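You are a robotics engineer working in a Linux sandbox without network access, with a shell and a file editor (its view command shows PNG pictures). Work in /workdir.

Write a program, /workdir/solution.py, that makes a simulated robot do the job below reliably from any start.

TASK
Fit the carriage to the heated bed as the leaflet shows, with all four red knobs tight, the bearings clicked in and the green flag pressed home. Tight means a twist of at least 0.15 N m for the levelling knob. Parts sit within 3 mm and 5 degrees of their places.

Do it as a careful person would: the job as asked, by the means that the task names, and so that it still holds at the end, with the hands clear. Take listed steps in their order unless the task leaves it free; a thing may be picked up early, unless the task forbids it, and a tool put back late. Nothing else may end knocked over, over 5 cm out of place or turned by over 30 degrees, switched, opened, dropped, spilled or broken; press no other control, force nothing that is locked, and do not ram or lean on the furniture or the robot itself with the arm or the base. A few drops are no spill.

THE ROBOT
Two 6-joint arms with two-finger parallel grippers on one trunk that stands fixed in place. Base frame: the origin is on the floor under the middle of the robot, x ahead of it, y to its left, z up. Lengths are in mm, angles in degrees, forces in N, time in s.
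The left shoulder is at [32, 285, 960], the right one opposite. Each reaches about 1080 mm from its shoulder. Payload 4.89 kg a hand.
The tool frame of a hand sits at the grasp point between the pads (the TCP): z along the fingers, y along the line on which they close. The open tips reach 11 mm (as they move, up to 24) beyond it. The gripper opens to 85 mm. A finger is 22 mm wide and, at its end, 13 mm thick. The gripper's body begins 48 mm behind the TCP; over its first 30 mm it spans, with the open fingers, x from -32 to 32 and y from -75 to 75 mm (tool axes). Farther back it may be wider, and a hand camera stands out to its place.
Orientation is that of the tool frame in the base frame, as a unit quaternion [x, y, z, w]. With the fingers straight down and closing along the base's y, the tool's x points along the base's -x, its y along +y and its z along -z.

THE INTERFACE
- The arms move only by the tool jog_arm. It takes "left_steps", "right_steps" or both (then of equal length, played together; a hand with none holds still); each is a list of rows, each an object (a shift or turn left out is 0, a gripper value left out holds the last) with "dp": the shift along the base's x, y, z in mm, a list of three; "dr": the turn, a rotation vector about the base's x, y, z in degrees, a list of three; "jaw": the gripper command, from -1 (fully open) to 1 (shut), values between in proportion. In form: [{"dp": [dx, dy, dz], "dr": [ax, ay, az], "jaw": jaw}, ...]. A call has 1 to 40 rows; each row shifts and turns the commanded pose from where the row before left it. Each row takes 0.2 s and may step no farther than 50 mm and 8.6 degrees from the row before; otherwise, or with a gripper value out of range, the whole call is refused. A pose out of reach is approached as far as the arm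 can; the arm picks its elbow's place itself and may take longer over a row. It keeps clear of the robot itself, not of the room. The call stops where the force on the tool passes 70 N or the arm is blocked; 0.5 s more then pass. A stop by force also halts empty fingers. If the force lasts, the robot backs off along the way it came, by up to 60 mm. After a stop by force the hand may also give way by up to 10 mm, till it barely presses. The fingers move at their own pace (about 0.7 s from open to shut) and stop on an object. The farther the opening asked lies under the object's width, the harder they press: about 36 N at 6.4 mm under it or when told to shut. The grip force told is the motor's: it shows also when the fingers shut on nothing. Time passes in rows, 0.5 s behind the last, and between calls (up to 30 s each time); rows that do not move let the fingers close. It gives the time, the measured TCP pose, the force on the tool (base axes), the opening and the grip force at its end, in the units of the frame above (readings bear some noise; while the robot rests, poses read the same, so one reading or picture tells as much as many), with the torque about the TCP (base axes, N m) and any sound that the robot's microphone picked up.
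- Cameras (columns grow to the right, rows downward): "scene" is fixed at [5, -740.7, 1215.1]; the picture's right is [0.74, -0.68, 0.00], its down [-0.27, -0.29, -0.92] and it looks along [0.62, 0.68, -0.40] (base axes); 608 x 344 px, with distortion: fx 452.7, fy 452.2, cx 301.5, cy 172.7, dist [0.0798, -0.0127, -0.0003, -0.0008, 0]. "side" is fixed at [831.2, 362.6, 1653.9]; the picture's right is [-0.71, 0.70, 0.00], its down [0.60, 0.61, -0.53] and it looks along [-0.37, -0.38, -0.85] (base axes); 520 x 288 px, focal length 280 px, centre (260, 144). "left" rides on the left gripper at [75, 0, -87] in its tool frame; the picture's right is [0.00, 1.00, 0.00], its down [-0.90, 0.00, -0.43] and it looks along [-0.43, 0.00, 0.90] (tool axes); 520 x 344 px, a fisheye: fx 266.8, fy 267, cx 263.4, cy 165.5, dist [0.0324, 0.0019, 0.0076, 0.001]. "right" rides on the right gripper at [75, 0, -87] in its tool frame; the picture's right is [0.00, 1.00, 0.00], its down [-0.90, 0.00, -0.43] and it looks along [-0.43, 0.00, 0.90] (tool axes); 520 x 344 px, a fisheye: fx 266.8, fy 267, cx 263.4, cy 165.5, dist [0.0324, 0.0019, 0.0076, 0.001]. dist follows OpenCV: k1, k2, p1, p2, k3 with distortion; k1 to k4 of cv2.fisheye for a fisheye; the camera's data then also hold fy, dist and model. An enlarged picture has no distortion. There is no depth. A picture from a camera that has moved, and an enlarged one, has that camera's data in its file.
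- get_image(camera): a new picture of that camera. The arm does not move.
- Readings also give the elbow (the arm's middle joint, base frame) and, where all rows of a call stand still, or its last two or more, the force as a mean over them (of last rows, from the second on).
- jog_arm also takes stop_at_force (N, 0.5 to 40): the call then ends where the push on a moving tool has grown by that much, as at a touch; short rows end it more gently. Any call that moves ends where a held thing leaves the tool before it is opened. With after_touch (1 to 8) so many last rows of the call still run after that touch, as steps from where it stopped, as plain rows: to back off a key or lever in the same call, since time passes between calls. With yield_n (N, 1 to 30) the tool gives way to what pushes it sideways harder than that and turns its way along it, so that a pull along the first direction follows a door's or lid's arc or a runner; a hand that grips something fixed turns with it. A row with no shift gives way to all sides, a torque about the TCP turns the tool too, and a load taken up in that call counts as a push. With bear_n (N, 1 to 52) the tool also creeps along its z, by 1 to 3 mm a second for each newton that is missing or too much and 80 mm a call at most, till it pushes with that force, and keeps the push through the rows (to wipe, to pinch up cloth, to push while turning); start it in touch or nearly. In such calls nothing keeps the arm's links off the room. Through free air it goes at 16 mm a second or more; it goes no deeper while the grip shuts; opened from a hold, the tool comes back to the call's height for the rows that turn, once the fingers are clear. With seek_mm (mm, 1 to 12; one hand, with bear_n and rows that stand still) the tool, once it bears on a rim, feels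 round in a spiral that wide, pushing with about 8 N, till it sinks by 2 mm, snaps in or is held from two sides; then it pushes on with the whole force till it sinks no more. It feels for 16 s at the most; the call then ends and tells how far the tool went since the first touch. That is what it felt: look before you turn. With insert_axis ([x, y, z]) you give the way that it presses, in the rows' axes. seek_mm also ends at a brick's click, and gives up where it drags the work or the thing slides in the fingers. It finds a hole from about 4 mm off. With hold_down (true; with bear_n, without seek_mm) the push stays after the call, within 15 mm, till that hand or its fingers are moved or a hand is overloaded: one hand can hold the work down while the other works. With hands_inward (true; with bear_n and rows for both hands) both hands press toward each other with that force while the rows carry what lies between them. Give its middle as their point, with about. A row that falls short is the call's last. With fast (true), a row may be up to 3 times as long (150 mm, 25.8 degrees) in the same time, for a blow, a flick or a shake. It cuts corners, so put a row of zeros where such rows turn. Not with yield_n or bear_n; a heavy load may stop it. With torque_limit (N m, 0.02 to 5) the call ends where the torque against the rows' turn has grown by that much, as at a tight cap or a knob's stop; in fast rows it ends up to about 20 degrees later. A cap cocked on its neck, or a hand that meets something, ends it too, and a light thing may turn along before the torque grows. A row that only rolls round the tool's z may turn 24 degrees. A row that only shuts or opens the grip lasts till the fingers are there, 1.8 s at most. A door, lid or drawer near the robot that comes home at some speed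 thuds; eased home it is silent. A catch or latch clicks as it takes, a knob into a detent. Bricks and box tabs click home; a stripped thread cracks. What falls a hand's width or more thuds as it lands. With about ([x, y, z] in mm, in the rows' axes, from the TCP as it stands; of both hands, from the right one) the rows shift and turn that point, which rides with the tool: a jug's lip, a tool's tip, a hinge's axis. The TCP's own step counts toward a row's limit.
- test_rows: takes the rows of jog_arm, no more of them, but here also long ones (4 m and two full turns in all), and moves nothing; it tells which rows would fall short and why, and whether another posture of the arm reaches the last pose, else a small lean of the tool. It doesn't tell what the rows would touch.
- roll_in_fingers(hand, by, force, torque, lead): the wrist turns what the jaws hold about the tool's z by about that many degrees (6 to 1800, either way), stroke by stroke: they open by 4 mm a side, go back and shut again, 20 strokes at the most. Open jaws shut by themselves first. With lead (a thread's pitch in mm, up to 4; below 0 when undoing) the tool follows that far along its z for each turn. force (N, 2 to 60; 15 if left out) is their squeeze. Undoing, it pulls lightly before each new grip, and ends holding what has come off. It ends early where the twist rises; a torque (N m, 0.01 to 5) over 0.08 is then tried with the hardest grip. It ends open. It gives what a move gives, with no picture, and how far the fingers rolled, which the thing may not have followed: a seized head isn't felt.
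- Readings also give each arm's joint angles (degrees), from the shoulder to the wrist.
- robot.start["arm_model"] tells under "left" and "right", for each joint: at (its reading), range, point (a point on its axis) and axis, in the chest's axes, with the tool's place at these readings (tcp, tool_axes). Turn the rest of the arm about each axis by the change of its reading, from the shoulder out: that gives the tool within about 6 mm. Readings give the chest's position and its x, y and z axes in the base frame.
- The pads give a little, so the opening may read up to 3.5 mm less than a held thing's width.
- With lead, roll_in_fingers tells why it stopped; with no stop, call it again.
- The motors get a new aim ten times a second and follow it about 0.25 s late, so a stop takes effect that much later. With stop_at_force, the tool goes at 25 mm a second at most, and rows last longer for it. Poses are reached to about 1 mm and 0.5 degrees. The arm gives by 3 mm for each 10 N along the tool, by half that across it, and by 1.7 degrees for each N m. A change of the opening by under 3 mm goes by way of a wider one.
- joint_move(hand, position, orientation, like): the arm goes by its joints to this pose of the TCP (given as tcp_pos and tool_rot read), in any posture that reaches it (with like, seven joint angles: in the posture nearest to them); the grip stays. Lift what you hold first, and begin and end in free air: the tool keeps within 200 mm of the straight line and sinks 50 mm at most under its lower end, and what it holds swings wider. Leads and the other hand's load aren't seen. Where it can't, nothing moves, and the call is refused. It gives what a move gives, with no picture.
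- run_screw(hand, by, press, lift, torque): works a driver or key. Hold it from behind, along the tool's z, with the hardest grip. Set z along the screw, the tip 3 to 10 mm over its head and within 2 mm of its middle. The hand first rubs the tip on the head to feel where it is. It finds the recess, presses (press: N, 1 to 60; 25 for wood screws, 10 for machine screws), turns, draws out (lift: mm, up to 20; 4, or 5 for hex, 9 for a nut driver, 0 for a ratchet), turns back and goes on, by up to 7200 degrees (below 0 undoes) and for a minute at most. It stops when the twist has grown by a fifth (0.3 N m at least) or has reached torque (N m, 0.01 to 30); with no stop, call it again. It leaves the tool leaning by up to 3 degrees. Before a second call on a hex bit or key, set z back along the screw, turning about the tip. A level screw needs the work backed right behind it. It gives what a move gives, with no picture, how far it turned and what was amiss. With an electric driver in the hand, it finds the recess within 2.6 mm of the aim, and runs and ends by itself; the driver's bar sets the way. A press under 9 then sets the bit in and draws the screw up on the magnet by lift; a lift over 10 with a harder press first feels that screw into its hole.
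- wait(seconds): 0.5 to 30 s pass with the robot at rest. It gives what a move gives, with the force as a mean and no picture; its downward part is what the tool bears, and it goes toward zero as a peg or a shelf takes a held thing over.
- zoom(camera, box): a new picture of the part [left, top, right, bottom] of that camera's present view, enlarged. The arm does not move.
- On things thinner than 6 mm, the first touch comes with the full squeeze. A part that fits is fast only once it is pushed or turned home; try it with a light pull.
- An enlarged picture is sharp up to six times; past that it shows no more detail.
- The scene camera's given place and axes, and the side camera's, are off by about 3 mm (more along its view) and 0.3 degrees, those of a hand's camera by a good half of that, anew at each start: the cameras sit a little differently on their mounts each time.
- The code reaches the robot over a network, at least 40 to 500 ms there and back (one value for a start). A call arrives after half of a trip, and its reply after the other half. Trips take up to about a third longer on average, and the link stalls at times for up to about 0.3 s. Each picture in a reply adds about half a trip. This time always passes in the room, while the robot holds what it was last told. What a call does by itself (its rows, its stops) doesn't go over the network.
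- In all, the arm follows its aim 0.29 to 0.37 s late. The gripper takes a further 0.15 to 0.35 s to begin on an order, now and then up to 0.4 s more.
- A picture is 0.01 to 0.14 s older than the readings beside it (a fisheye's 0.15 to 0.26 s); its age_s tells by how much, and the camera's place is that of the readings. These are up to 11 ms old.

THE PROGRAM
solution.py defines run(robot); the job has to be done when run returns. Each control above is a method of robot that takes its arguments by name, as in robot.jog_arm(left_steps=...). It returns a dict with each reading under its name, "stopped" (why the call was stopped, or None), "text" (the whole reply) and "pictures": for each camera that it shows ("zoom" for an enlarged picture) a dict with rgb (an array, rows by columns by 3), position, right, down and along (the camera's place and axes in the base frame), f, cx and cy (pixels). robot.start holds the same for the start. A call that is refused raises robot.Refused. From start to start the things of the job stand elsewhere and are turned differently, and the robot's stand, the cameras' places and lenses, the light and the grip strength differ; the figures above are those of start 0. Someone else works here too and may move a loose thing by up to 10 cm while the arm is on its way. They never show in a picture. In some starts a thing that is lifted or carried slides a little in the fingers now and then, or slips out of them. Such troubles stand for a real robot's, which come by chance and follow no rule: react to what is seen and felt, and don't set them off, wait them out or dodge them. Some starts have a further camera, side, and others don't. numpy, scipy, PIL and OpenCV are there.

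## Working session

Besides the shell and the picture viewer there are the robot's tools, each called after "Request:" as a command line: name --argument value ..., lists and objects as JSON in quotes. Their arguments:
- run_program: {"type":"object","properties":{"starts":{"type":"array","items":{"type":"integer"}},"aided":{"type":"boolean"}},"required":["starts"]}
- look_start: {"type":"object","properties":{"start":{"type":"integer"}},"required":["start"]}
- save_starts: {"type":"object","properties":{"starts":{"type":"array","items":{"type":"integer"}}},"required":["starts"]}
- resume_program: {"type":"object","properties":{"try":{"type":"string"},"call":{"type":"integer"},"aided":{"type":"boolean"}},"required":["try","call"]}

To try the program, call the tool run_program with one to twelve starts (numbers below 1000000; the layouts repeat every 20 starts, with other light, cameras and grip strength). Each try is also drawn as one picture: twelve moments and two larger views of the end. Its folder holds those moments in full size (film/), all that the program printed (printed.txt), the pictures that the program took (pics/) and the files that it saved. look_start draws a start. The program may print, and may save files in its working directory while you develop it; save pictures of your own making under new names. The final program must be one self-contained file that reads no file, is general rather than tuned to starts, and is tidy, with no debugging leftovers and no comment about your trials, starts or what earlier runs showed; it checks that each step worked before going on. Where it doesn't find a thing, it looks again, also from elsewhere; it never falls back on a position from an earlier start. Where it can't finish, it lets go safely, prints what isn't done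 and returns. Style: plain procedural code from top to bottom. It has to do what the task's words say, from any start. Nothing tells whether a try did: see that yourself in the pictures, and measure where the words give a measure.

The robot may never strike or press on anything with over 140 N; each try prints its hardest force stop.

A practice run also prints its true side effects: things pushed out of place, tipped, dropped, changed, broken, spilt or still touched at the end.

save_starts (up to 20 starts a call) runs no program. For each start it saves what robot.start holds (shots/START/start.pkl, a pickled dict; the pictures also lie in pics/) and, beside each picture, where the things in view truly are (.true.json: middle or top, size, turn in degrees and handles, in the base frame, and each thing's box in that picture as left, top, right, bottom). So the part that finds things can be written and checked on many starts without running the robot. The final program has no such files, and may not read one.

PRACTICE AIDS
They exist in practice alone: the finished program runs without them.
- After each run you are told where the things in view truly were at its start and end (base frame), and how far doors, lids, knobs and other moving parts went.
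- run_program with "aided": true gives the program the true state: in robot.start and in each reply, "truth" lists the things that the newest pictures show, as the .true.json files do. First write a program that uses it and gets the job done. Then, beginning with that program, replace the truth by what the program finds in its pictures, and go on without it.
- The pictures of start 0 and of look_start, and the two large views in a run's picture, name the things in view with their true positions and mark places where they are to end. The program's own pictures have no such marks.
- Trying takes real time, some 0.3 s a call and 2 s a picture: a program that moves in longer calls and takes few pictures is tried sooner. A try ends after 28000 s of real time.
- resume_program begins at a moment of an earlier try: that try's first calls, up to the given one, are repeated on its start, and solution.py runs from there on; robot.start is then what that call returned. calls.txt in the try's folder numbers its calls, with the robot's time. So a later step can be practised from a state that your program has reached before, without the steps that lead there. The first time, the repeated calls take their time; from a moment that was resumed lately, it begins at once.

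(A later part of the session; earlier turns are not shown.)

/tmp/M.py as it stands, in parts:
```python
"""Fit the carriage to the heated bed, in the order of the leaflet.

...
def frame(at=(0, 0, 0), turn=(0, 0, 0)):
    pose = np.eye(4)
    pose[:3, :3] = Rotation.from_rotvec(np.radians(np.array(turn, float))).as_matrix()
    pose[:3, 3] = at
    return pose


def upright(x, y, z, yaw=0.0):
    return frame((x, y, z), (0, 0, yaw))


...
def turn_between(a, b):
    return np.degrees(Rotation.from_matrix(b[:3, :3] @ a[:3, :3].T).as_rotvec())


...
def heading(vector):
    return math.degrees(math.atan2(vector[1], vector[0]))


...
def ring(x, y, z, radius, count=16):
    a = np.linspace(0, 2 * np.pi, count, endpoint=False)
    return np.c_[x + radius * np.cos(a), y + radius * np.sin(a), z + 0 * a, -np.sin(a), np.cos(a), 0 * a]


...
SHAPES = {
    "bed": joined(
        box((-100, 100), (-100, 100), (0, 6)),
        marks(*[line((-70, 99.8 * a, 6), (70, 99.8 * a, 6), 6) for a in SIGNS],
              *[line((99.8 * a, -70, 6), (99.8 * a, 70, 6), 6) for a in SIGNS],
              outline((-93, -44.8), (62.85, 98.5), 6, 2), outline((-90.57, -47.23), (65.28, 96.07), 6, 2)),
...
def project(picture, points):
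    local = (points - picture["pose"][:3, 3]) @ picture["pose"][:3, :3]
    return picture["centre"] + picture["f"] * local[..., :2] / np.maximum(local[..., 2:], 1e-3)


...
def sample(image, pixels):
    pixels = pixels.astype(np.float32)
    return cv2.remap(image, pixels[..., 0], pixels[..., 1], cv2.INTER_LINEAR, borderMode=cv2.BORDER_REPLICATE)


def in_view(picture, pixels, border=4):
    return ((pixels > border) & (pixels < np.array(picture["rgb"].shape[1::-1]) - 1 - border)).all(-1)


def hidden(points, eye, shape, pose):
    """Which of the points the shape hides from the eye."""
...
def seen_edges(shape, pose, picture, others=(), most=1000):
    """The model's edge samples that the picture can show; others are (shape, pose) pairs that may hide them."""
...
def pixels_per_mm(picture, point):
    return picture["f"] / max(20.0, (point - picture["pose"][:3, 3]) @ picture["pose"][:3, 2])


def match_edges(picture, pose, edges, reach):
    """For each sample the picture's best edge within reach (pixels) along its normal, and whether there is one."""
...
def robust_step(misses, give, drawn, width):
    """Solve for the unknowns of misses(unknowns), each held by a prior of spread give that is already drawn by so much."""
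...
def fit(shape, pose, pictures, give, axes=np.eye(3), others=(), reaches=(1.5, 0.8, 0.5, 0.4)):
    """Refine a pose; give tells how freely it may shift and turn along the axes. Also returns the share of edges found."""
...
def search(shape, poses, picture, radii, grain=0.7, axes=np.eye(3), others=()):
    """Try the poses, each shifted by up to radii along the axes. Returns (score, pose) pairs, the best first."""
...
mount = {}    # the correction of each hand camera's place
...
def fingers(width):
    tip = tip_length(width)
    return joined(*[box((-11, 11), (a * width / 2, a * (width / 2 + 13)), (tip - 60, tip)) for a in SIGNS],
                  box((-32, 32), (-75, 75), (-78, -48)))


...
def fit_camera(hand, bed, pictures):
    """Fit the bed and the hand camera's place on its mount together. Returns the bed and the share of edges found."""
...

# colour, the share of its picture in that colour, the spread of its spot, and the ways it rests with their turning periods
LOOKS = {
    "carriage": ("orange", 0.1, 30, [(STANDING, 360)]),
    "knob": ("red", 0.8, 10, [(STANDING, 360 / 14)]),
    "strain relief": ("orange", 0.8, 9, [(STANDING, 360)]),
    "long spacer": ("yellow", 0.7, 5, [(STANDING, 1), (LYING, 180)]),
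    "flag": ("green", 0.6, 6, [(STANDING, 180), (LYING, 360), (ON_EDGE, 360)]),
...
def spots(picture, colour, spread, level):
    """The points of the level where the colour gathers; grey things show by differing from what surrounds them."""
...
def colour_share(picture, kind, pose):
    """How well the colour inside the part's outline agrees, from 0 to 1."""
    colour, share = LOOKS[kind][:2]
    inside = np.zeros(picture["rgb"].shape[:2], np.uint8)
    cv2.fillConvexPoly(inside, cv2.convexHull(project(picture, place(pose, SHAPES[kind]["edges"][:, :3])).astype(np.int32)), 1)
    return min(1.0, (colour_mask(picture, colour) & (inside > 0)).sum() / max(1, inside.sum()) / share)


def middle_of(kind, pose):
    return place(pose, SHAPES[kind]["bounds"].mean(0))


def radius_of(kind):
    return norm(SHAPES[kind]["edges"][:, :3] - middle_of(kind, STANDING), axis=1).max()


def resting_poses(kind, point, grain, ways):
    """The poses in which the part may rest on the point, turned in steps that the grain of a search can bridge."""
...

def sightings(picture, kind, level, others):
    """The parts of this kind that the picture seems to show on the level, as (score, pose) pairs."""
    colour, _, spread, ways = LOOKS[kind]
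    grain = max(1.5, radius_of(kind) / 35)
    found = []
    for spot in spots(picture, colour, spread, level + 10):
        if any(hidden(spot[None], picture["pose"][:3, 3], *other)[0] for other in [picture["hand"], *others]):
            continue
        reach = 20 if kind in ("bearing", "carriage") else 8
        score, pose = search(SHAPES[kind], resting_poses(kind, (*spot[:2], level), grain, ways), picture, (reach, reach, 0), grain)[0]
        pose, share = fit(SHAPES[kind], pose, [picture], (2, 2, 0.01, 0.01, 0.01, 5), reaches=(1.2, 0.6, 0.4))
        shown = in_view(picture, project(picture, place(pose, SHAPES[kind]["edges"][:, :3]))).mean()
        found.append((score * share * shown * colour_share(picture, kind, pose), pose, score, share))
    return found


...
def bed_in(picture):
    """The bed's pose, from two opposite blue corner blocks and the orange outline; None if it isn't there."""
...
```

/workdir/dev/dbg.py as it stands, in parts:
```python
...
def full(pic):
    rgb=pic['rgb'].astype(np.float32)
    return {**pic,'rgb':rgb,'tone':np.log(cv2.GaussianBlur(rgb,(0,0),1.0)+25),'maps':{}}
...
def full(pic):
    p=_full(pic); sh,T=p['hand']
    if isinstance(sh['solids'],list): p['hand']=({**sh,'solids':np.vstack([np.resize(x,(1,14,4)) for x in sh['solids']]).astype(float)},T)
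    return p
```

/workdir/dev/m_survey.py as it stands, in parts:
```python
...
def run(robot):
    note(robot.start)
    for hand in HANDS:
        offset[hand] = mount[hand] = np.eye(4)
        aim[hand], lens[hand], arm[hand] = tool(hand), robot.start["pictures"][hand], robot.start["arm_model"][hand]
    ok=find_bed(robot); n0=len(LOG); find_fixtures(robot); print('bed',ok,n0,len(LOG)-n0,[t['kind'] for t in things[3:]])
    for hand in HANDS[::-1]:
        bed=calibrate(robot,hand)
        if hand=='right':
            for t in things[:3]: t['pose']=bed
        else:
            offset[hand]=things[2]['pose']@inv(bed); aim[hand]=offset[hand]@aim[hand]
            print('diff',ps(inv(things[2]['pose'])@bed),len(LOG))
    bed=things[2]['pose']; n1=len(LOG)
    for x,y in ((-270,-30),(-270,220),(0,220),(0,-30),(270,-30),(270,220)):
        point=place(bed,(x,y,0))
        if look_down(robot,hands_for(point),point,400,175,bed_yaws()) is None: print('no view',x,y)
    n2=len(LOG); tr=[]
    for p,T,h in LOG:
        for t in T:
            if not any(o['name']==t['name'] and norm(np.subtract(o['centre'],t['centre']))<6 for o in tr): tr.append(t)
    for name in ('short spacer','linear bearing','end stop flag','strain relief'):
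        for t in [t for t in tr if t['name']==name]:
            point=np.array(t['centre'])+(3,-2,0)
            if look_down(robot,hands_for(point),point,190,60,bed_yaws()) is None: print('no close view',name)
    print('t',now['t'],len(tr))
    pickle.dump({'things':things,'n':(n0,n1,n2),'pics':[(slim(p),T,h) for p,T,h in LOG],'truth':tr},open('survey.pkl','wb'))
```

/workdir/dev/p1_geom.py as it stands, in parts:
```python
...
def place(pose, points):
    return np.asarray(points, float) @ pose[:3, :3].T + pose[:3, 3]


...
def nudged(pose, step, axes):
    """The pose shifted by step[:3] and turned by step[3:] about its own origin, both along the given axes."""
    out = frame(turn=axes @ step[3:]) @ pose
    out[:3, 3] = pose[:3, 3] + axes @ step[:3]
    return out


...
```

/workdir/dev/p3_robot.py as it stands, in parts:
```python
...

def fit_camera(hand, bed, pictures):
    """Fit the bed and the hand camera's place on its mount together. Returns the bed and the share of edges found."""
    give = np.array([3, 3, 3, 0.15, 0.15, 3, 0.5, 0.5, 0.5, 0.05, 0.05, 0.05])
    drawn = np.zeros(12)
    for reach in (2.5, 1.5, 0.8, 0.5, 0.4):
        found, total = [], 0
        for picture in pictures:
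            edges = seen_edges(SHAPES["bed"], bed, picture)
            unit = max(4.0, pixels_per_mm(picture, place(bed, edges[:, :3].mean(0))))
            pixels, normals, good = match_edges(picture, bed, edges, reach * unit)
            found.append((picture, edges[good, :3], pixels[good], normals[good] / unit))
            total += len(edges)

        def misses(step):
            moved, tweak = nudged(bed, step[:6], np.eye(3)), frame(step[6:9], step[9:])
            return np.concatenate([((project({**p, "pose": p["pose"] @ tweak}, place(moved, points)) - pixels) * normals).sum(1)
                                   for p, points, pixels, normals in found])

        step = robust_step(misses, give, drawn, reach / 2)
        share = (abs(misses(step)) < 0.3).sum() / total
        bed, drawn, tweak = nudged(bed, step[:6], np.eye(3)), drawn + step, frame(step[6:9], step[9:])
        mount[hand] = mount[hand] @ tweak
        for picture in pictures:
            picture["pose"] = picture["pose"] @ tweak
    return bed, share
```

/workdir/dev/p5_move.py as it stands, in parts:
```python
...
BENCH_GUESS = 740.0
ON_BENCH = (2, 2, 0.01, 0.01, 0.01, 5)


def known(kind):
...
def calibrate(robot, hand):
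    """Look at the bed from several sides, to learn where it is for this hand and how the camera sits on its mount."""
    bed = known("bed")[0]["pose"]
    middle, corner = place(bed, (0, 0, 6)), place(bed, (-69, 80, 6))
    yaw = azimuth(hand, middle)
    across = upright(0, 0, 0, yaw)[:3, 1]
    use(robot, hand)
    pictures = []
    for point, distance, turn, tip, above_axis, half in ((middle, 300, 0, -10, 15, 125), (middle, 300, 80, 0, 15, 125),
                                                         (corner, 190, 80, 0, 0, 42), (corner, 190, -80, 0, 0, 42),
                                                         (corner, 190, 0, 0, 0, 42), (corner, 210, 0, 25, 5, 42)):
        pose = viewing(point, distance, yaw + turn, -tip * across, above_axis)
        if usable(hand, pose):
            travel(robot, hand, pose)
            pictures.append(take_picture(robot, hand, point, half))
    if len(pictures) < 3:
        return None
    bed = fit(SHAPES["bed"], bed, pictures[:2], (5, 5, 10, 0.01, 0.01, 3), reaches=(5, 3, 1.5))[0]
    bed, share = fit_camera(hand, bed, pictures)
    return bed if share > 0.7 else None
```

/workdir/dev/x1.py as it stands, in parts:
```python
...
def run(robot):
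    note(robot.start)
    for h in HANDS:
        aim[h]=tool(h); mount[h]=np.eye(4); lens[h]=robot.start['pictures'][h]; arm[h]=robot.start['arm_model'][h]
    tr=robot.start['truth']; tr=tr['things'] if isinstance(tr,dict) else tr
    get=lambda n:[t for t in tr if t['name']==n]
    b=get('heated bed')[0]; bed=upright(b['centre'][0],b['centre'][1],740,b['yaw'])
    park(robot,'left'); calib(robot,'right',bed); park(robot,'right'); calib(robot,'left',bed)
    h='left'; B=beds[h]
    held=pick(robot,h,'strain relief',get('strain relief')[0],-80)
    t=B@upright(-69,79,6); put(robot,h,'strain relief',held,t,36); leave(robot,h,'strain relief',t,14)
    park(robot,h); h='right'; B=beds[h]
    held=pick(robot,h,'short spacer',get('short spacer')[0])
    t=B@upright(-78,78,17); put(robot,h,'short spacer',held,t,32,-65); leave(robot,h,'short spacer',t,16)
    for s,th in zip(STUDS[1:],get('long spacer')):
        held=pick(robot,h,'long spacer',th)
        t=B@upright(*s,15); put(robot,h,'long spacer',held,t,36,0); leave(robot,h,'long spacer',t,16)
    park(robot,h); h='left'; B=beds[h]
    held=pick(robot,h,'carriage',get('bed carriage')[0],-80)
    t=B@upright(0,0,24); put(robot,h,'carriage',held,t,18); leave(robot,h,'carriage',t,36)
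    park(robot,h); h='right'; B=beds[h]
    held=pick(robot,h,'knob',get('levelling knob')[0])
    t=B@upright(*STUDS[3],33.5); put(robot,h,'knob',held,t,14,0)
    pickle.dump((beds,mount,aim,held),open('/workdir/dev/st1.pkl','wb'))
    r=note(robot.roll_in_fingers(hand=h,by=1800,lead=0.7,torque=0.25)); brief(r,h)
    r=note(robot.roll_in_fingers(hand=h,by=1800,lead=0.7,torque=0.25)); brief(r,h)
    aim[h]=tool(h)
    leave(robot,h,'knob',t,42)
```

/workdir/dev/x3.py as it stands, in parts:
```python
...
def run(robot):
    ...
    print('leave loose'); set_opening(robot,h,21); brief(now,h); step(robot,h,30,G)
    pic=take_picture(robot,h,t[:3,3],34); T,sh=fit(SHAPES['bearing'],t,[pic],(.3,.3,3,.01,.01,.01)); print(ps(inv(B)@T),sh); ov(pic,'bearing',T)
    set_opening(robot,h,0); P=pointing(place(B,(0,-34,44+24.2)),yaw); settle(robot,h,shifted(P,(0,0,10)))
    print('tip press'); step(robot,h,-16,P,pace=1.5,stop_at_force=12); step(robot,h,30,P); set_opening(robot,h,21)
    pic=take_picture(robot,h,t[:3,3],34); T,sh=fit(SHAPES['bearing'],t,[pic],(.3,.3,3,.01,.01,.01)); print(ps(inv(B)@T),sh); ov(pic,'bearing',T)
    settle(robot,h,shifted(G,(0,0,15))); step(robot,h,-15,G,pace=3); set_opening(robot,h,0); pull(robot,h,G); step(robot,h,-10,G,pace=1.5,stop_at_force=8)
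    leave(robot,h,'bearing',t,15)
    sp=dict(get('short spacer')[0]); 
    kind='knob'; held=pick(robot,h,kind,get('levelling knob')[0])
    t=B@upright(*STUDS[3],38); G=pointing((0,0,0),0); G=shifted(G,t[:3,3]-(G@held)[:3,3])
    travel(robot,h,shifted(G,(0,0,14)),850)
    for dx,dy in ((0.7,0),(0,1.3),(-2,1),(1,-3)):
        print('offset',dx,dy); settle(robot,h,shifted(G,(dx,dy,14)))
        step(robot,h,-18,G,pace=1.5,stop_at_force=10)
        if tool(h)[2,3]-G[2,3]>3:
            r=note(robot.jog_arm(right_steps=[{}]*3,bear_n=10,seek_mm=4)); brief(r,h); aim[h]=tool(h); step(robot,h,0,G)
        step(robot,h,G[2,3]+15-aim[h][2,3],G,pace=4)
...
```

View /tmp/m.png

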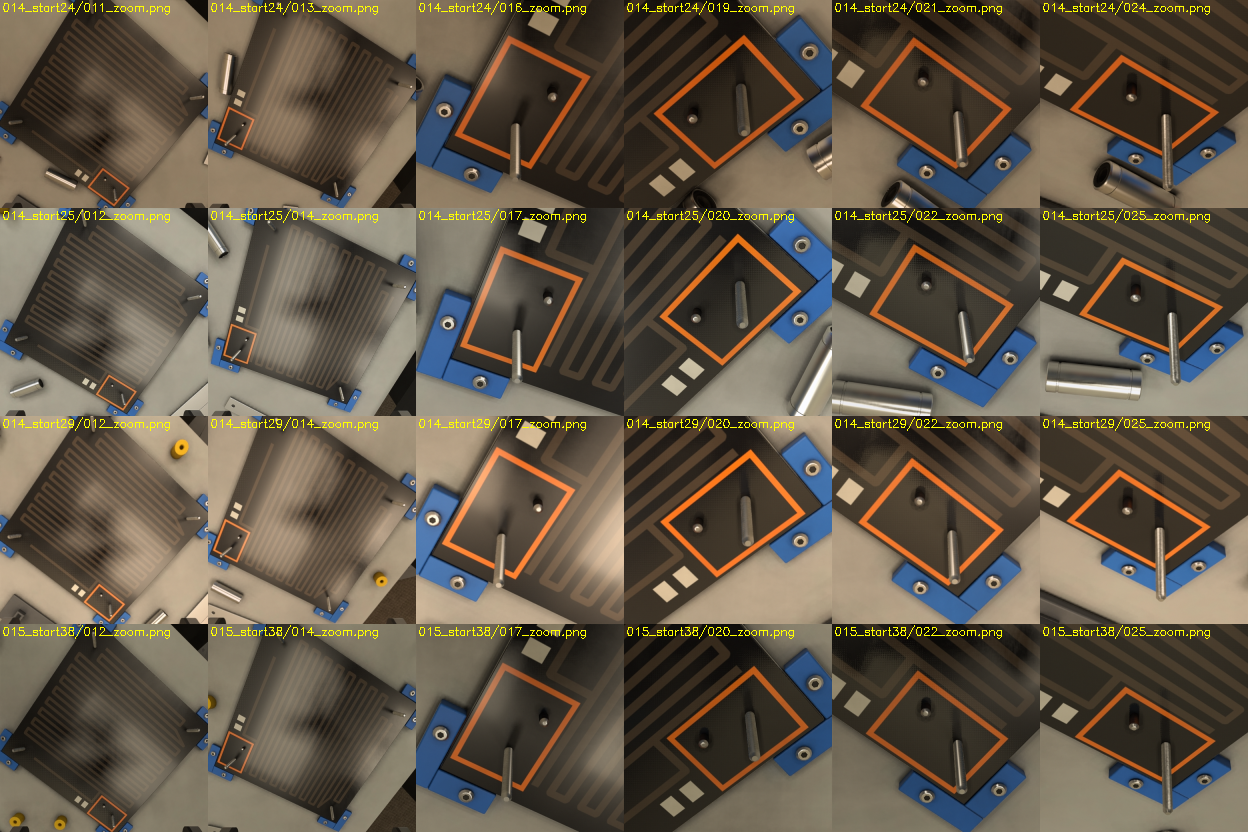

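```bash
cd /workdir; cat runs/014_start24/pics/016_zoom.json | tr -d ' \n' | cut -c1-600; echo; cat >> dev/dbg.py <<'E'
import json,glob
def load(M,f,width=85):
    from scipy.spatial.transform import Rotation
    z=json.load(open(f.replace('.png','.json'))); rgb=cv2.imread(f)[...,::-1].astype(np.float32)
    pose=M.frame(z['position']); pose[:3,:3]=Rotation.from_matrix(np.c_[z['right'],z['down'],z['along']]).as_matrix()
    T=pose@np.linalg.inv(M.frame(M.CAMERA_AT,(0,-M.CAMERA_TILT,0))@M.frame(turn=(0,0,90)))
    return {'rgb':rgb,'tone':np.log(cv2.GaussianBlur(rgb,(0,0),1.0)+25),'maps':{},'pose':pose,'f':z['f'],'centre':np.array([z['cx'],z['cy']]),'hand':(M.fingers(width),M.frame((0,0,5000)))}
E
cat > dev/mk.sh <<'E'
cd /workdir; cat dev/p[1-9]_*.py > /tmp/M.py
E
sh dev/mk.sh; cat > /tmp/c.py <<'E'
import sys,time; sys.path[:0]=['/tmp','/workdir/dev']
import M
from M import *
from dbg import *
for d in sorted(glob.glob('/workdir/runs/01[345]_start*')):
    P=[load(M,f) for f in sorted(glob.glob(d+'/pics/*zoom.png'))[:14]]
    bed=bed_in(P[0]); o=d[-7:]
    for pics in (P[2:8],P[8:14]):
        if len(pics)<5: continue
        mount['x']=np.eye(4); t=time.time()
        if len(sys.argv)>1: bed=fit(SHAPES["bed"], bed, pics[:2], (5, 5, 10, 0.01, 0.01, 3), reaches=(5, 3, 1.5))[0]
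        b,sh=fit_camera('x',bed,pics); o+=f" | {sh:.2f} {np.round(b[:3,3],1).tolist()} {np.round(mount['x'][:3,3],1).tolist()} {time.time()-t:.1f}s"
    print(o)
E
timeout 500 python3 -u /tmp/c.py old
```

```text
{"position":[467.8,-35.9,914.7],"right":[-0.885,-0.4656,-0.0005],"down":[-0.4199,0.7976,0.4332],"along":[-0.2013,0.3835,-0.9013],"f":1170.1,"cx":250.1,"cy":241.4,"age_s":0.192}

start20 | 1.00 [444.5, 20.9, 740.5] [0.3, -1.7, 1.7] 0.4s | 0.85 [443.8, 23.4, 740.3] [0.6, 0.0, 1.7] 0.4s
start21 | 0.78 [446.6, -29.6, 740.7] [0.0, -0.5, -1.2] 0.5s | 0.75 [443.4, -30.2, 740.4] [-0.6, 0.2, 1.8] 0.4s
start22 | 0.74 [395.9, 67.9, 740.1] [-1.0, -0.6, 1.2] 0.4s | 0.89 [393.9, 69.0, 739.2] [0.5, -0.4, -1.7] 0.4s
start23 | 0.81 [345.7, -30.2, 742.0] [-0.9, -0.2, 1.8] 0.4s | 0.99 [345.6, -31.1, 741.1] [-0.7, 1.3, 1.7] 0.4s
start24 | 0.67 [346.7, -30.6, 740.6] [-0.2, -0.4, 1.5] 0.3s
start25 | 0.69 [346.8, -81.5, 739.9] [-0.2, -1.2, 0.3] 0.3s
start26 | 0.66 [647.3, 157.7, 740.4] [-0.5, 0.0, -0.0] 0.2s
start27 | 1.00 [445.8, 69.8, 740.7] [1.2, 0.1, 0.1] 0.3s | 0.99 [445.8, 69.2, 740.1] [0.8, 0.2, -0.5] 0.4s
start28 | 0.81 [577.5, 88.5, 741.1] [-0.1, -0.6, 0.6] 0.2s | 0.74 [576.4, 88.9, 740.7] [0.1, -0.1, -1.3] 0.2s
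start29 | 0.63 [445.7, 67.9, 740.1] [1.6, -0.3, 0.3] 0.4s
start30 | 0.79 [446.1, 18.3, 740.7] [1.6, -0.2, -0.5] 0.3s | 1.00 [443.2, 19.6, 740.9] [-0.3, -0.9, 0.5] 0.4s
start31 | 0.72 [446.0, 18.9, 739.8] [-0.7, -0.2, 0.9] 0.4s | 0.58 [447.2, 19.6, 734.4] [1.0, -0.7, -0.7] 0.5s
start32 | 0.58 [494.4, -30.1, 737.9] [0.1, -0.1, -0.8] 0.3s
start33 | 0.99 [495.2, 70.7, 739.6] [-0.9, 1.3, -1.1] 0.5s | 0.96 [496.1, 70.6, 740.3] [0.5, -0.7, 1.2] 0.5s
start34 | 0.96 [395.3, 19.7, 739.8] [0.6, 0.4, 0.9] 0.3s | 0.98 [394.4, 19.0, 740.0] [-0.0, -0.1, -0.9] 0.4s
start35 | 1.00 [395.3, 19.9, 740.8] [-0.5, -0.5, 1.6] 0.4s | 0.99 [395.1, 19.3, 739.6] [-0.5, 1.1, -1.8] 0.3s
start36 | 0.76 [396.8, 17.8, 739.1] [0.4, -0.9, -0.1] 0.3s | 0.68 [394.1, 16.9, 744.0] [-0.7, -0.1, -0.1] 0.3s
start37 | 1.00 [495.0, 19.8, 740.4] [-0.3, -0.2, -0.8] 0.3s | 0.74 [493.8, 20.1, 740.2] [-0.4, -0.8, 1.3] 0.3s
start38 | 0.69 [395.7, 20.8, 739.4] [0.1, 0.3, -1.9] 0.3s
start39 | 0.99 [395.0, -79.5, 740.5] [-1.6, -0.2, 1.8] 0.4s | 0.96 [395.8, -78.8, 741.0] [0.0, 0.7, -0.9] 0.3s
```

```bash
cd /workdir; python3 - <<'E'
s=open('dev/p3_robot.py').read()
i=s.index('def fit_camera')
s=s[:i]+'''def fit_camera(hand, bed, pictures):
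    """Fit the bed and the hand camera's place on its mount together. Returns the bed and the share of edges found."""
    give = np.array([5, 5, 10, 0.15, 0.15, 3, 0.7, 0.7, 0.7, 0.05, 0.05, 0.05])
    drawn = np.zeros(12)
    seen_at = [search(SHAPES["bed"], [bed], picture, (10, 10, 0), 1.0, picture["pose"][:3, :3])[0][1] for picture in pictures]
    seen_at = [fit(SHAPES["bed"], pose, [picture], (5, 5, 10, 0.01, 0.01, 2), reaches=(0.8, 0.6, 0.4))[0]
               for pose, picture in zip(seen_at, pictures)]
    for reach, width in ((0.5, 10), (0.8, 0.4), (0.5, 0.25), (0.4, 0.2)):
        found, total = [], 0
        for pose, picture in zip(seen_at, pictures):
            edges = seen_edges(SHAPES["bed"], pose, picture)
            if len(edges):
                unit = max(4.0, pixels_per_mm(picture, place(pose, edges[:, :3].mean(0))))
                pixels, normals, good = match_edges(picture, pose, edges, reach * unit)
                found.append((picture, edges[good, :3], pixels[good], normals[good] / unit))
                total += len(edges)

        def misses(step):
            moved, tweak = nudged(bed, step[:6], np.eye(3)), frame(step[6:9], step[9:])
            return np.concatenate([((project({**p, "pose": p["pose"] @ tweak}, place(moved, points)) - pixels) * normals).sum(1)
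                                   for p, points, pixels, normals in found])

        step = robust_step(misses, give, drawn, width)
        share = (abs(misses(step)) < 0.3).sum() / total
        bed, drawn, tweak = nudged(bed, step[:6], np.eye(3)), drawn + step, frame(step[6:9], step[9:])
        mount[hand], seen_at = mount[hand] @ tweak, [bed] * len(pictures)
        for picture in pictures:
            picture["pose"] = picture["pose"] @ tweak
    return bed, share
'''
open('dev/p3_robot.py','w').write(s)
s=open('dev/p5_move.py').read()
a='''    bed = fit(SHAPES["bed"], bed, pictures[:2], (5, 5, 10, 0.01, 0.01, 3), reaches=(5, 3, 1.5))[0]\n'''
assert a in s
open('dev/p5_move.py','w').write(s.replace(a,''))
E
sh dev/mk.sh; timeout 500 python3 -u /tmp/c.py
```

```text
start20 | 1.00 [444.4, 21.0, 740.2] [0.4, -1.9, 2.2] 0.9s | 1.00 [445.2, 22.0, 740.7] [0.2, 1.7, 2.2] 1.0s
start21 | 0.94 [445.4, -30.9, 740.0] [-0.1, -2.3, -1.6] 0.6s | 0.97 [444.9, -31.6, 741.0] [-1.0, 2.0, 2.7] 0.9s
start22 | 0.99 [394.7, 69.5, 740.4] [-0.9, 0.8, 1.9] 0.9s | 0.90 [393.9, 69.0, 739.4] [0.5, -0.3, -2.0] 0.8s
start23 | 0.94 [345.6, -30.2, 740.8] [-0.9, -0.7, 3.1] 0.8s | 1.00 [345.6, -31.1, 741.0] [-0.8, 1.3, 1.9] 0.8s
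start24 | 0.97 [345.5, -29.1, 740.6] [0.2, 1.1, 3.0] 0.8s
start25 | 0.90 [345.7, -80.1, 740.3] [0.1, 0.6, 0.7] 0.7s
start26 | 0.98 [647.0, 159.2, 739.9] [0.5, -1.4, -0.3] 0.5s
start27 | 1.00 [445.8, 69.8, 740.7] [1.3, 0.1, 0.2] 0.8s | 1.00 [445.8, 69.2, 740.2] [0.9, 0.2, -0.6] 0.9s
start28 | 0.99 [575.5, 88.3, 740.1] [0.9, -2.2, 0.9] 0.8s | 0.94 [574.6, 89.1, 740.4] [1.8, -0.8, -1.5] 0.9s
start29 | 0.89 [444.4, 69.7, 740.8] [1.9, 1.4, 0.8] 0.8s
start30 | 0.99 [444.4, 19.6, 740.2] [3.7, -1.1, -0.3] 1.2s | 0.99 [443.2, 19.6, 740.8] [-0.3, -1.0, 0.6] 1.2s
start31 | 1.00 [445.0, 20.4, 739.9] [-0.5, 1.5, 1.8] 0.9s | 0.84 [445.7, 20.8, 739.3] [1.2, 0.0, -5.3] 0.9s
start32 | 0.99 [494.5, -30.5, 739.7] [-1.9, -0.3, -3.0] 1.0s
start33 | 1.00 [495.2, 70.7, 739.8] [-0.9, 1.5, -1.4] 1.0s | 0.97 [496.1, 70.6, 740.1] [0.5, -0.8, 1.4] 1.1s
start34 | 0.95 [395.3, 19.7, 739.6] [0.6, 0.3, 1.1] 0.9s | 0.99 [394.4, 19.0, 740.2] [-0.0, -0.1, -1.2] 0.9s
start35 | 1.00 [395.3, 19.9, 740.7] [-0.5, -0.6, 1.7] 1.2s | 1.00 [395.1, 19.3, 740.1] [-0.5, 1.3, -2.3] 1.1s
start36 | 1.00 [395.6, 19.4, 739.6] [0.7, 0.8, 0.1] 0.9s | 0.97 [395.5, 18.3, 741.1] [-0.8, 0.3, 3.1] 1.0s
start37 | 1.00 [495.0, 19.8, 740.5] [-0.4, -0.2, -1.0] 0.8s | 1.00 [495.3, 18.8, 740.4] [-1.2, 0.4, 2.0] 0.8s
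start38 | 0.99 [394.6, 19.5, 739.9] [-0.6, -0.3, -3.2] 1.0s
start39 | 0.99 [395.0, -79.5, 740.4] [-1.6, -0.2, 2.0] 1.0s | 0.96 [395.8, -78.8, 741.2] [0.0, 0.8, -1.1] 1.0s
```

```bash
cd /workdir; cat > /tmp/c2.py <<'E'
import sys,time; sys.path[:0]=['/tmp','/workdir/dev']
import M
from M import *
from dbg import *
src=open('/workdir/dev/p3_robot.py').read(); src=src[src.index('def fit_camera'):]
D=[]
for d in sorted(glob.glob('/workdir/runs/01[345]_start*')):
    P=[load(M,f) for f in sorted(glob.glob(d+'/pics/*zoom.png'))[:14]]
    bed=bed_in(P[0])
    for pics in (P[2:8],P[8:14]):
        if len(pics)>=5:
            for p in pics: p['rgb']=p['rgb'].astype(np.uint8)
            D.append((d[-2:],bed,pics))
for v in ('0.7, 0.7, 0.7, 0.05, 0.05, 0.05','1.5, 1.5, 3, 0.05, 0.05, 0.05','1.5, 1.5, 3, 0.15, 0.15, 0.15'):
    exec(src.replace('0.7, 0.7, 0.7, 0.05, 0.05, 0.05',v).replace('share = (abs','global RES; RES=np.median(abs(misses(step))); share = (abs'),M.__dict__)
    R=[]
    for n,bed,pics in D:
        mount['x']=np.eye(4); b,sh=M.fit_camera('x',bed,[dict(p) for p in pics])
        t=b[:3,3]-(np.round((b[0,3]-45)/50)*50+45,np.round((b[1,3]-20)/50)*50+20,740)
        if n in('26','28'): t[:2]=0
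        R.append([sh,M.RES,*t,*mount['x'][:3,3],*turn_between(np.eye(4),mount['x']),*turn_between(np.eye(4),b@upright(0,0,0,-heading(b[:3,0])))[:2]])
    R=np.array(R); print(v,'\n min share',R[:,0].min().round(2),'mean',R.mean(0).round(2).tolist(),'\n sd',R.std(0).round(2).tolist())
E
timeout 550 python3 -u /tmp/c2.py
```

```text
0.7, 0.7, 0.7, 0.05, 0.05, 0.05 
 min share 0.84 mean [0.97, 0.08, 0.09, -0.18, 0.29, 0.07, 0.05, 0.25, -0.02, 0.01, -0.0, 0.02, -0.02] 
 sd [0.04, 0.02, 0.6, 0.79, 0.48, 1.09, 1.09, 2.01, 0.05, 0.05, 0.03, 0.05, 0.04]
1.5, 1.5, 3, 0.05, 0.05, 0.05 
 min share 0.89 mean [0.98, 0.07, 0.09, -0.18, 0.29, 0.07, 0.04, 0.27, -0.02, 0.01, -0.0, 0.02, -0.01] 
 sd [0.03, 0.02, 0.61, 0.79, 0.43, 1.13, 1.17, 2.44, 0.05, 0.04, 0.03, 0.04, 0.04]
1.5, 1.5, 3, 0.15, 0.15, 0.15 
 min share 0.94 mean [0.99, 0.07, 0.1, -0.19, 0.26, -0.02, -0.07, 0.24, -0.05, 0.04, -0.02, 0.03, -0.02] 
 sd [0.01, 0.02, 0.62, 0.78, 0.44, 1.13, 1.13, 2.46, 0.1, 0.11, 0.11, 0.04, 0.04]
```

```bash
cd /workdir; python3 - <<'E'
def sub(f,a,b):
    s=open(f).read(); assert a in s,(f,a); open(f,'w').write(s.replace(a,b))
sub('dev/p3_robot.py','0.7, 0.7, 0.7, 0.05, 0.05, 0.05','1.5, 1.5, 3, 0.13, 0.13, 0.13')
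sub('dev/p5_move.py','return bed if share > 0.7 else None','return bed if share > 0.8 else None')
s=open('dev/p4_find.py').read()
i=s.index('def sightings')
s=s[:i]+'''def pattern_share(picture, kind, pose):
    """How well a grey part's shading agrees, from 0 to 1: stripes along a bearing, a plain ring round a spacer's hole."""
    towards = place(inv(pose), picture["pose"][:3, 3])
    if kind == "bearing":
        angles = math.radians(heading(towards)) + np.arcsin(np.linspace(-0.9, 0.9, 13))
        points = np.array([[(7.5 * math.cos(a), 7.5 * math.sin(a), z) for a in angles] for z in np.linspace(-15, 15, 7)])
        tones = sample(picture["tone"], project(picture, place(pose, points))).mean(2)
        across, along = abs(np.diff(tones.mean(0))).sum(), tones.std(0).mean()
        return float(np.clip(across / 1.8, 0, 1) * np.clip(1.5 - 15 * along / (across + 0.1), 0, 1))
    if kind == "short spacer" and abs(towards[2]) > 0.7 * norm(towards):
        points = np.array([ring(0, 0, math.copysign(7, towards[2]), radius)[:, :3] for radius in (1, 5.4)])
        hole, face = sample(picture["tone"], project(picture, place(pose, points))).mean(2)
        return float(np.clip((face.mean() - hole.mean()) / 0.4, 0, 1) * np.clip(1.5 - face.std() / 0.08, 0, 1))
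    return 0.5 if kind == "short spacer" else 1.0


def likeness(picture, kind, pose):
    return colour_share(picture, kind, pose) * pattern_share(picture, kind, pose)


def sightings(picture, kind, level, others):
    """The parts of this kind that the picture seems to show on the level, as (score, pose) pairs."""
    colour, _, spread, ways = LOOKS[kind]
    grain = max(1.5, radius_of(kind) / 35)
    reach = 20 if kind in ("bearing", "carriage") else 8
    points = spots(picture, colour, spread, level + 8)
    for other in [picture["hand"], *others]:
        points = points[~hidden(points, picture["pose"][:3, 3], *other)]
    found = []
    for point in points:
        for way in ways:
            poses = resting_poses(kind, (*point[:2], level), grain, [way])
            score, pose = search(SHAPES[kind], poses, picture, (reach, reach, 0), grain)[0]
            if score * likeness(picture, kind, pose) > 0.08:
                pose, share = fit(SHAPES[kind], pose, [picture], ON_BENCH, reaches=(1.2, 0.6, 0.4))
                shown = in_view(picture, project(picture, place(pose, SHAPES[kind]["edges"][:, :3]))).mean()
                found.append((score * share * shown * likeness(picture, kind, pose), pose, score, share, pattern_share(picture,kind,pose)))
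    return found
'''
s=s.replace('''# colour, the share''','''ON_BENCH = (2, 2, 0.01, 0.01, 0.01, 5)

# colour, the share''')
open('dev/p4_find.py','w').write(s)
sub('dev/p5_move.py','ON_BENCH = (2, 2, 0.01, 0.01, 0.01, 5)\n','')
E
sh dev/mk.sh; cat > /tmp/k.py <<'E'
import sys,time; sys.path[:0]=['/tmp','/workdir/dev']
import M
from M import *
from dbg import *
NAME={'carriage':'bed carriage','knob':'levelling knob','flag':'end stop flag','bearing':'linear bearing'}
for f in sorted(glob.glob('/workdir/runs/01[345]_start*/survey.pkl'))[int(sys.argv[1])::2]:
    d=pickle.load(open(f,'rb')); tr=d['truth']; bed=d['things'][2]['pose']
    oth=[(SHAPES[t['kind']],t['pose']) for t in d['things'] if t['kind']=='leaflet']
    pics=[full(p[0]) for p in d['pics'][d['n'][1]:d['n'][2]]]; out=f[-13:-11]+' '; t0=time.time()
    for k in LOOKS:
        F=sorted([f for p in pics for f in sightings(p,k,740,oth)],key=lambda f:-f[0]); n=len(F); keep=[]
        for f in F:
            if all(norm(middle_of(k,f[1])-middle_of(k,g[1]))>radius_of(k)*.8 for g in keep): keep.append(f)
        if k=='carriage': oth.append((SHAPES[k],keep[0][1]))
        T=[t for t in tr if t['name']==NAME.get(k,k)]
        e=[min([norm(middle_of(k,f[1])[:2]-t['centre'][:2]) for t in T]+[999]) for f in keep]
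        good=[f for f,x in zip(keep,e) if x<12]; bad=[f for f,x in zip(keep,e) if x>=12]
        out+=f"| {k[:2]+k[-1]} {min(g[0] for g in good) if good else 0:.2f}"+('' if len(good)==len(T) else f' MISS{len(T)-len(good)}')
        if bad and bad[0][0]>.1: out+=f" X{bad[0][0]:.2f}{np.round(place(inv(bed),bad[0][1][:3,3])[:2]).astype(int).tolist()}".replace(', ',',')
    print(out,f'{time.time()-t0:.0f}s')
E
(OMP_NUM_THREADS=1 timeout 550 python3 -u /tmp/k.py 0 & OMP_NUM_THREADS=1 timeout 550 python3 -u /tmp/k.py 1; wait)
```

```text
20 | cae 0.68| knb 0.39| stf 0.69 X0.35[-285,-12]| lor 0.70| flg 0.08 MISS-1| shr 0.67 X0.25[142,172]| beg 0.13 31s
21 | cae 0.64| knb 0.53| stf 0.52 X0.29[-247,-46]| lor 0.71| flg 0.10 MISS-1| shr 0.64 X0.20[-196,-66]| beg 0.13 32s
22 | cae 0.66| knb 0.60| stf 0.59 X0.33[-298,-5]| lor 0.73| flg 0.23| shr 0.60 X0.27[288,-167]| beg 0.26 29s
23 | cae 0.68| knb 0.54| stf 0.70 X0.32[-236,-55]| lor 0.59| flg 0.26| shr 0.66 X0.22[-310,-89]| beg 0.31 30s
27 | cae 0.67| knb 0.49| stf 0.65 X0.39[-303,-28]| lor 0.74| flg 0.10 MISS-1| shr 0.40 X0.25[282,-198]| beg 0.12 19s
28 | cae 0.67| knb 0.55| stf 0.70 X0.33[-218,-50]| lor 0.70| flg 0.05 MISS-1 X0.14[211,128]| shr 0.47 X0.28[-24,167]| beg 0.18 19s
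33 | cae 0.67| knb 0.59| stf 0.49 X0.30[-308,10]| lor 0.68| flg 0.45 X0.15[-193,101]| shr 0.62 X0.27[288,-192]| beg 0.28 22s
30 | cae 0.68 X0.12[398,-88]| knb 0.51| stf 0.62 X0.30[-235,32]| lor 0.71 X0.10[370,226]| flg 0.50| shr 0.63 X0.27[-276,252]| beg 0.30 30s
35 | cae 0.75| knb 0.58| stf 0.51 X0.31[-203,13]| lor 0.77| flg 0.64| shr 0.63 X0.23[-284,-117]| beg 0.18 27s
34 | cae 0.50| knb 0.41| stf 0.48 X0.37[-304,-36]| lor 0.54| flg 0.08 MISS-2| shr 0.46 X0.23[-79,246]| beg 0.14 27s
37 | cae 0.66| knb 0.49| stf 0.60 X0.29[-262,-60]| lor 0.73| flg 0.34| shr 0.61 X0.21[-314,73]| beg 0.09 MISS1 34s
39 | cae 0.62| knb 0.51| stf 0.61 X0.26[-272,12]| lor 0.73| flg 0.29| shr 0.58 X0.26[-288,-161]| beg 0.26 45s
```

```bash
cd /workdir; cat > /tmp/k3.py <<'E'
import sys,time; sys.path[:0]=['/tmp','/workdir/dev']
import M
from M import *
from dbg import *
ims=[]
for f in sorted(glob.glob('/workdir/runs/01[345]_start*/survey.pkl')):
    d=pickle.load(open(f,'rb')); tr=d['truth']
    pics=[full(p[0]) for p in d['pics'][d['n'][1]:d['n'][2]]]
    for t in [t for t in tr if t['name']=='linear bearing']:
        c=np.array(t['centre']); p=min(pics,key=lambda p:norm(project(p,c)-260))
        sc,T=search(SHAPES['bearing'],resting_poses('bearing',(*c[:2],740),1.5,LOOKS['bearing'][3]),p,(6,6,0),1.5)[0]
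        T,sh=fit(SHAPES['bearing'],T,[p],ON_BENCH,reaches=(1.2,.6,.4)); u=project(p,c)
        sp=spots(p,'grey',6,748); near=norm(sp[:,:2]-c[:2],axis=1).min() if len(sp) else 99
        im=cv2.resize(cv2.getRectSubPix(p['rgb'].astype(np.uint8),(84,84),tuple(u.astype(float)))[...,::-1],(136,136),interpolation=cv2.INTER_CUBIC)
        cv2.putText(im,f"{sc:.2f} {sh:.2f} {pattern_share(p,'bearing',T):.2f} {colour_share(p,'bearing',T):.1f}",(0,10),0,.36,(0,0,255)); cv2.putText(im,f"{f[-13:-11]} t{t['tilt']} s{near:.0f} n{len(sp)}",(0,132),0,.38,(0,0,255)); ims.append(im)
cv2.imwrite('/tmp/m.png',np.vstack([np.hstack(ims[i:i+9]) for i in range(0,36,9)]))
E
timeout 300 python3 /tmp/k3.py
```

```text
(no output)
```

View /tmp/m.png

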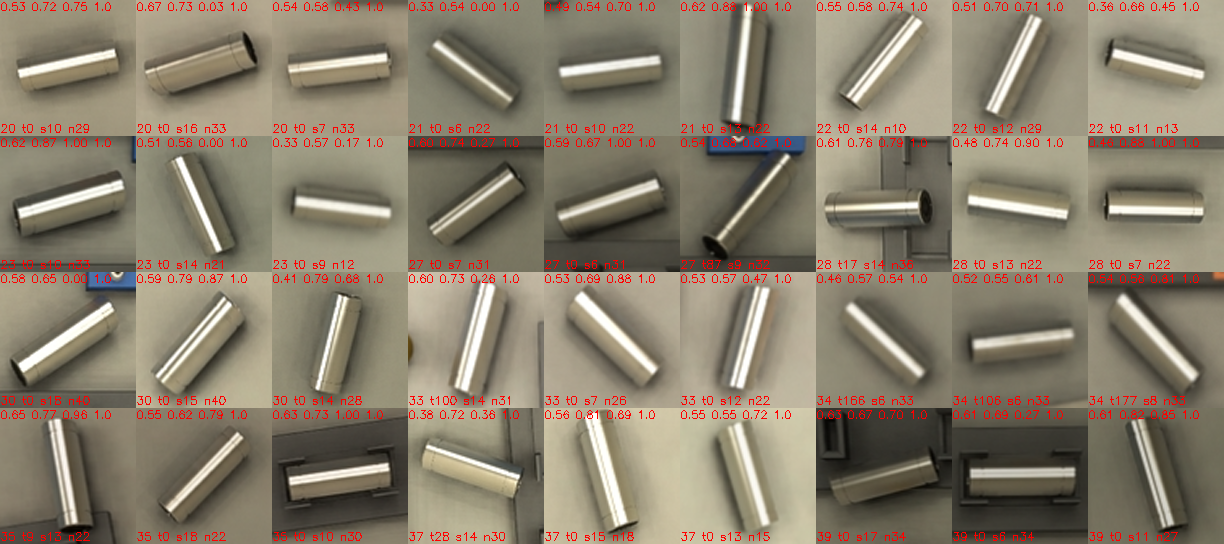

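```bash
cd /workdir; cat > /tmp/k4.py <<'E'
import sys,time; sys.path[:0]=['/tmp','/workdir/dev']
import M
from M import *
from dbg import *
R=[]
for f in sorted(glob.glob('/workdir/runs/01[345]_start*/survey.pkl'))[int(sys.argv[1])::2]:
    d=pickle.load(open(f,'rb')); tr=d['truth']; bed=d['things'][2]['pose']
    oth=[(SHAPES[t['kind']],t['pose']) for t in d['things'] if t['kind']=='leaflet']
    C=[np.array(t['centre']) for t in tr if t['name']=='linear bearing']
    for p in d['pics'][d['n'][1]:d['n'][2]]:
        p=full(p[0]); P=spots(p,'grey',6,748); P=P[~hidden(P,p['pose'][:3,3],*oth[0])]
        L=place(inv(bed),P); P=P[(L[:,1]>-170)&(L[:,0]<395)&(L[:,0]>-440)]
        for c in P:
            sc,T=search(SHAPES['bearing'],resting_poses('bearing',(*c[:2],740),1.5,LOOKS['bearing'][3]),p,(20,20,0),1.5)[0]
            T,sh=fit(SHAPES['bearing'],T,[p],ON_BENCH,reaches=(1.2,.6,.4))
            towards = place(inv(T), p["pose"][:3, 3])
            angles = math.radians(heading(towards)) + np.arcsin(np.linspace(-0.9, 0.9, 13))
            points = np.array([[(7.5 * math.cos(a), 7.5 * math.sin(a), z) for a in angles] for z in np.linspace(-15, 15, 7)])
            tones = sample(p["tone"], project(p, place(T, points))).mean(2); m=tones.mean(0)
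            e=norm(np.array(C)[:,:2]-T[:2,3],axis=1)
            R.append([int(f[-13:-11])*3+e.argmin(),e.min(),sc,sh,abs(np.diff(m)).sum(),tones.std(0).mean(),m.max()-max(m[:m.argmax()+1].min(),m[m.argmax():].min()),colour_share(p,'bearing',T),in_view(p,project(p,T[:3,3]),35)])
np.save(f'/tmp/b{sys.argv[1]}.npy',R)
E
(OMP_NUM_THREADS=1 timeout 550 python3 -u /tmp/k4.py 0 & OMP_NUM_THREADS=1 timeout 550 python3 -u /tmp/k4.py 1; wait); python3 - <<'E'
import numpy as np
R=np.vstack([np.load('/tmp/b0.npy'),np.load('/tmp/b1.npy')]); T=R[(R[:,1]<5)&(R[:,8]>0)]; F=R[R[:,1]>30]
print(len(R),len(T),len(F),len(set(T[:,0])))
for n,k in (('score',2),('share',3),('across',4),('along',5),('ridge',6)): print(n,np.percentile(T[:,k],(0,5,25,50,95,100)).round(2),np.percentile(F[:,k],(5,50,75,90,97,100)).round(2))
for name,f in (('old',lambda R:R[:,2]*R[:,3]*R[:,7]*np.clip(R[:,4]/1.8,0,1)*np.clip(1.5-15*R[:,5]/(R[:,4]+.1),0,1)),
  ('ridge',lambda R:R[:,2]*R[:,3]*R[:,7]*np.clip(R[:,6]/.4,0,1)*np.clip(1.5-2.5*R[:,5]/(R[:,6]+.05),0,1)),
  ('ridge2',lambda R:R[:,2]*R[:,3]*R[:,7]*np.clip((R[:,6]-2*R[:,5])/.3,0,1))):
    t=f(T); print(name,np.sort([t[T[:,0]==i].max() for i in set(T[:,0])])[:10].round(2),np.sort(f(F))[::-1][:10].round(2))
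E
```

```text
1116 72 989 36
score [0.33 0.37 0.52 0.56 0.64 0.67] [0.25 0.42 0.47 0.53 0.59 0.82]
share [0.55 0.57 0.62 0.68 0.82 0.88] [0.   0.51 0.61 0.7  0.81 0.97]
across [0.65 0.9  1.27 1.43 2.02 2.15] [0.06 0.25 0.38 0.51 0.73 2.17]
along [0.01 0.01 0.02 0.04 0.13 0.34] [0.01 0.08 0.15 0.26 0.36 0.52]
ridge [0.05 0.12 0.2  0.41 0.84 1.01] [0.   0.   0.03 0.09 0.15 0.32]
old [0.09 0.1  0.12 0.13 0.13 0.14 0.18 0.18 0.21 0.24] [0.09 0.08 0.08 0.07 0.07 0.07 0.06 0.06 0.05 0.05]
ridge [0.04 0.05 0.12 0.13 0.15 0.2  0.23 0.25 0.26 0.26] [0.17 0.16 0.16 0.15 0.14 0.14 0.14 0.14 0.13 0.13]
ridge2 [0.02 0.04 0.12 0.14 0.15 0.16 0.2  0.23 0.24 0.26] [0.16 0.15 0.15 0.14 0.13 0.12 0.11 0.11 0.1  0.1 ]
```

```bash
cd /workdir; python3 - <<'E'
import numpy as np
R=np.vstack([np.load('/tmp/b0.npy'),np.load('/tmp/b1.npy')]); T=R[(R[:,1]<5)&(R[:,8]>0)]; F=R[R[:,1]>30]
for a,b,c in ((2,.4,.6),(3,.3,.8),(3,.5,.5),(1.5,.5,.5),(4,.4,.5)):
    f=lambda R:R[:,2]*R[:,3]*R[:,7]*np.clip((R[:,4]-a*R[:,5]-b)/c,0,1)
    t=f(T); print(a,b,c,np.sort([t[T[:,0]==i].max() for i in set(T[:,0])])[:10].round(2),np.sort(f(F))[::-1][:10].round(2))
E
```

```text
2 0.4 0.6 [0.1  0.2  0.26 0.28 0.31 0.32 0.32 0.32 0.32 0.34] [0.32 0.13 0.12 0.1  0.1  0.1  0.09 0.08 0.08 0.07]
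3 0.3 0.8 [0.11 0.2  0.25 0.26 0.28 0.28 0.31 0.32 0.32 0.32] [0.32 0.11 0.09 0.09 0.07 0.07 0.07 0.06 0.06 0.06]
3 0.5 0.5 [0.06 0.2  0.26 0.27 0.28 0.31 0.32 0.32 0.32 0.32] [0.32 0.1  0.08 0.07 0.07 0.06 0.05 0.04 0.03 0.02]
1.5 0.5 0.5 [0.07 0.2  0.26 0.28 0.31 0.32 0.32 0.32 0.32 0.34] [0.32 0.12 0.12 0.11 0.11 0.11 0.08 0.08 0.07 0.06]
4 0.4 0.5 [0.11 0.2  0.26 0.27 0.28 0.31 0.32 0.32 0.32 0.32] [0.32 0.14 0.09 0.08 0.07 0.06 0.06 0.06 0.03 0.03]
```

```bash
cd /workdir; grep -h -m6 -E "heard|stopped" runs/012_start0/printed.txt | cut -c1-420 | head -8; grep -h -E "torque|twist" runs/01[01]_start0/printed.txt | cut -c1-330 | head -3; python3 -c "
import pickle; s=pickle.load(open('shots/0/start.pkl','rb')); print(list(s.keys())); print(s['arm_model']['left']['range'])"
```

```text
    395.9 [410.5, 20.0, 796.2] [-0.1, 0.5, -0.1] [-2.05, -0.33, 7.36] [-0.01, 0.0, -0.02] 14.6 35.8 ['heard: snap', "stopped in row 17 (right hand): the force on the tool changed by as much as was asked; the commanded pose now lies on the row's line, as far along as the tool got"]
   left 0.34 aim 0.34 [-0.2  0.4] [-0.05, -0.09, -3.04] ['stopped in row 7 (right hand): the force on the tool changed']
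   left 0.74 aim 0.74 [-0.4 -0.3] [-2.68, -2.83, 11.62] ['stopped in row 17 (right hand): the force on the tool change']
   left 0.77 aim 0.77 [-0.3  0.7] [-0.26, 0.06, 0.06] ['stopped in row 11 (right hand): the force on the tool change']
   left 6.91 aim 6.91 [-0.8  0.2] [-0.3, 0.03, -0.13] ['stopped in row 9 (right hand): the force on the tool changed']
    547.9 [368.9, 97.1, 795.9] [0.2, 0.3, 0.2] [1.01, -1.63, 6.14] [0.05, 0.05, 0.0] 39.3 35.1 ['the right tool went since the first touch: [1.9, -1.5, -0.5]', 'stopped in row 3 (right hand): it sank and bears again, or is held from two sides; the commanded pose is now the measured one']
    474.6 [366.5, 98.2, 797.4] [1.1, -2.3, 0.9] [0.08, -0.09, 0.28] [-0.05, 0.09, -0.25] 39.2 34.7 ['stopped in row 5 (right hand): the torque grew by the amount asked; the commanded pose is now the measured one']
['stopped', 'text', 't', 'left_tcp_pos', 'left_tool_rot', 'left_contact_force', 'left_moment', 'left_grip_width', 'left_finger_force', 'left_joint angles', 'left_elbow', 'right_tcp_pos', 'right_tool_rot', 'right_contact_force', 'right_moment', 'right_grip_width', 'right_finger_force', 'right_joint angles', 'right_elbow', 'chest position', 'chest axes', 'pictures', 'arm_model']
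[[-170.0, 170.0], [-95.0, 112.0], [0.0, 0.0], [2.0, 164.0], [-66.0, 273.0], [-170.0, 170.0], [-175.0, 175.0]]
```

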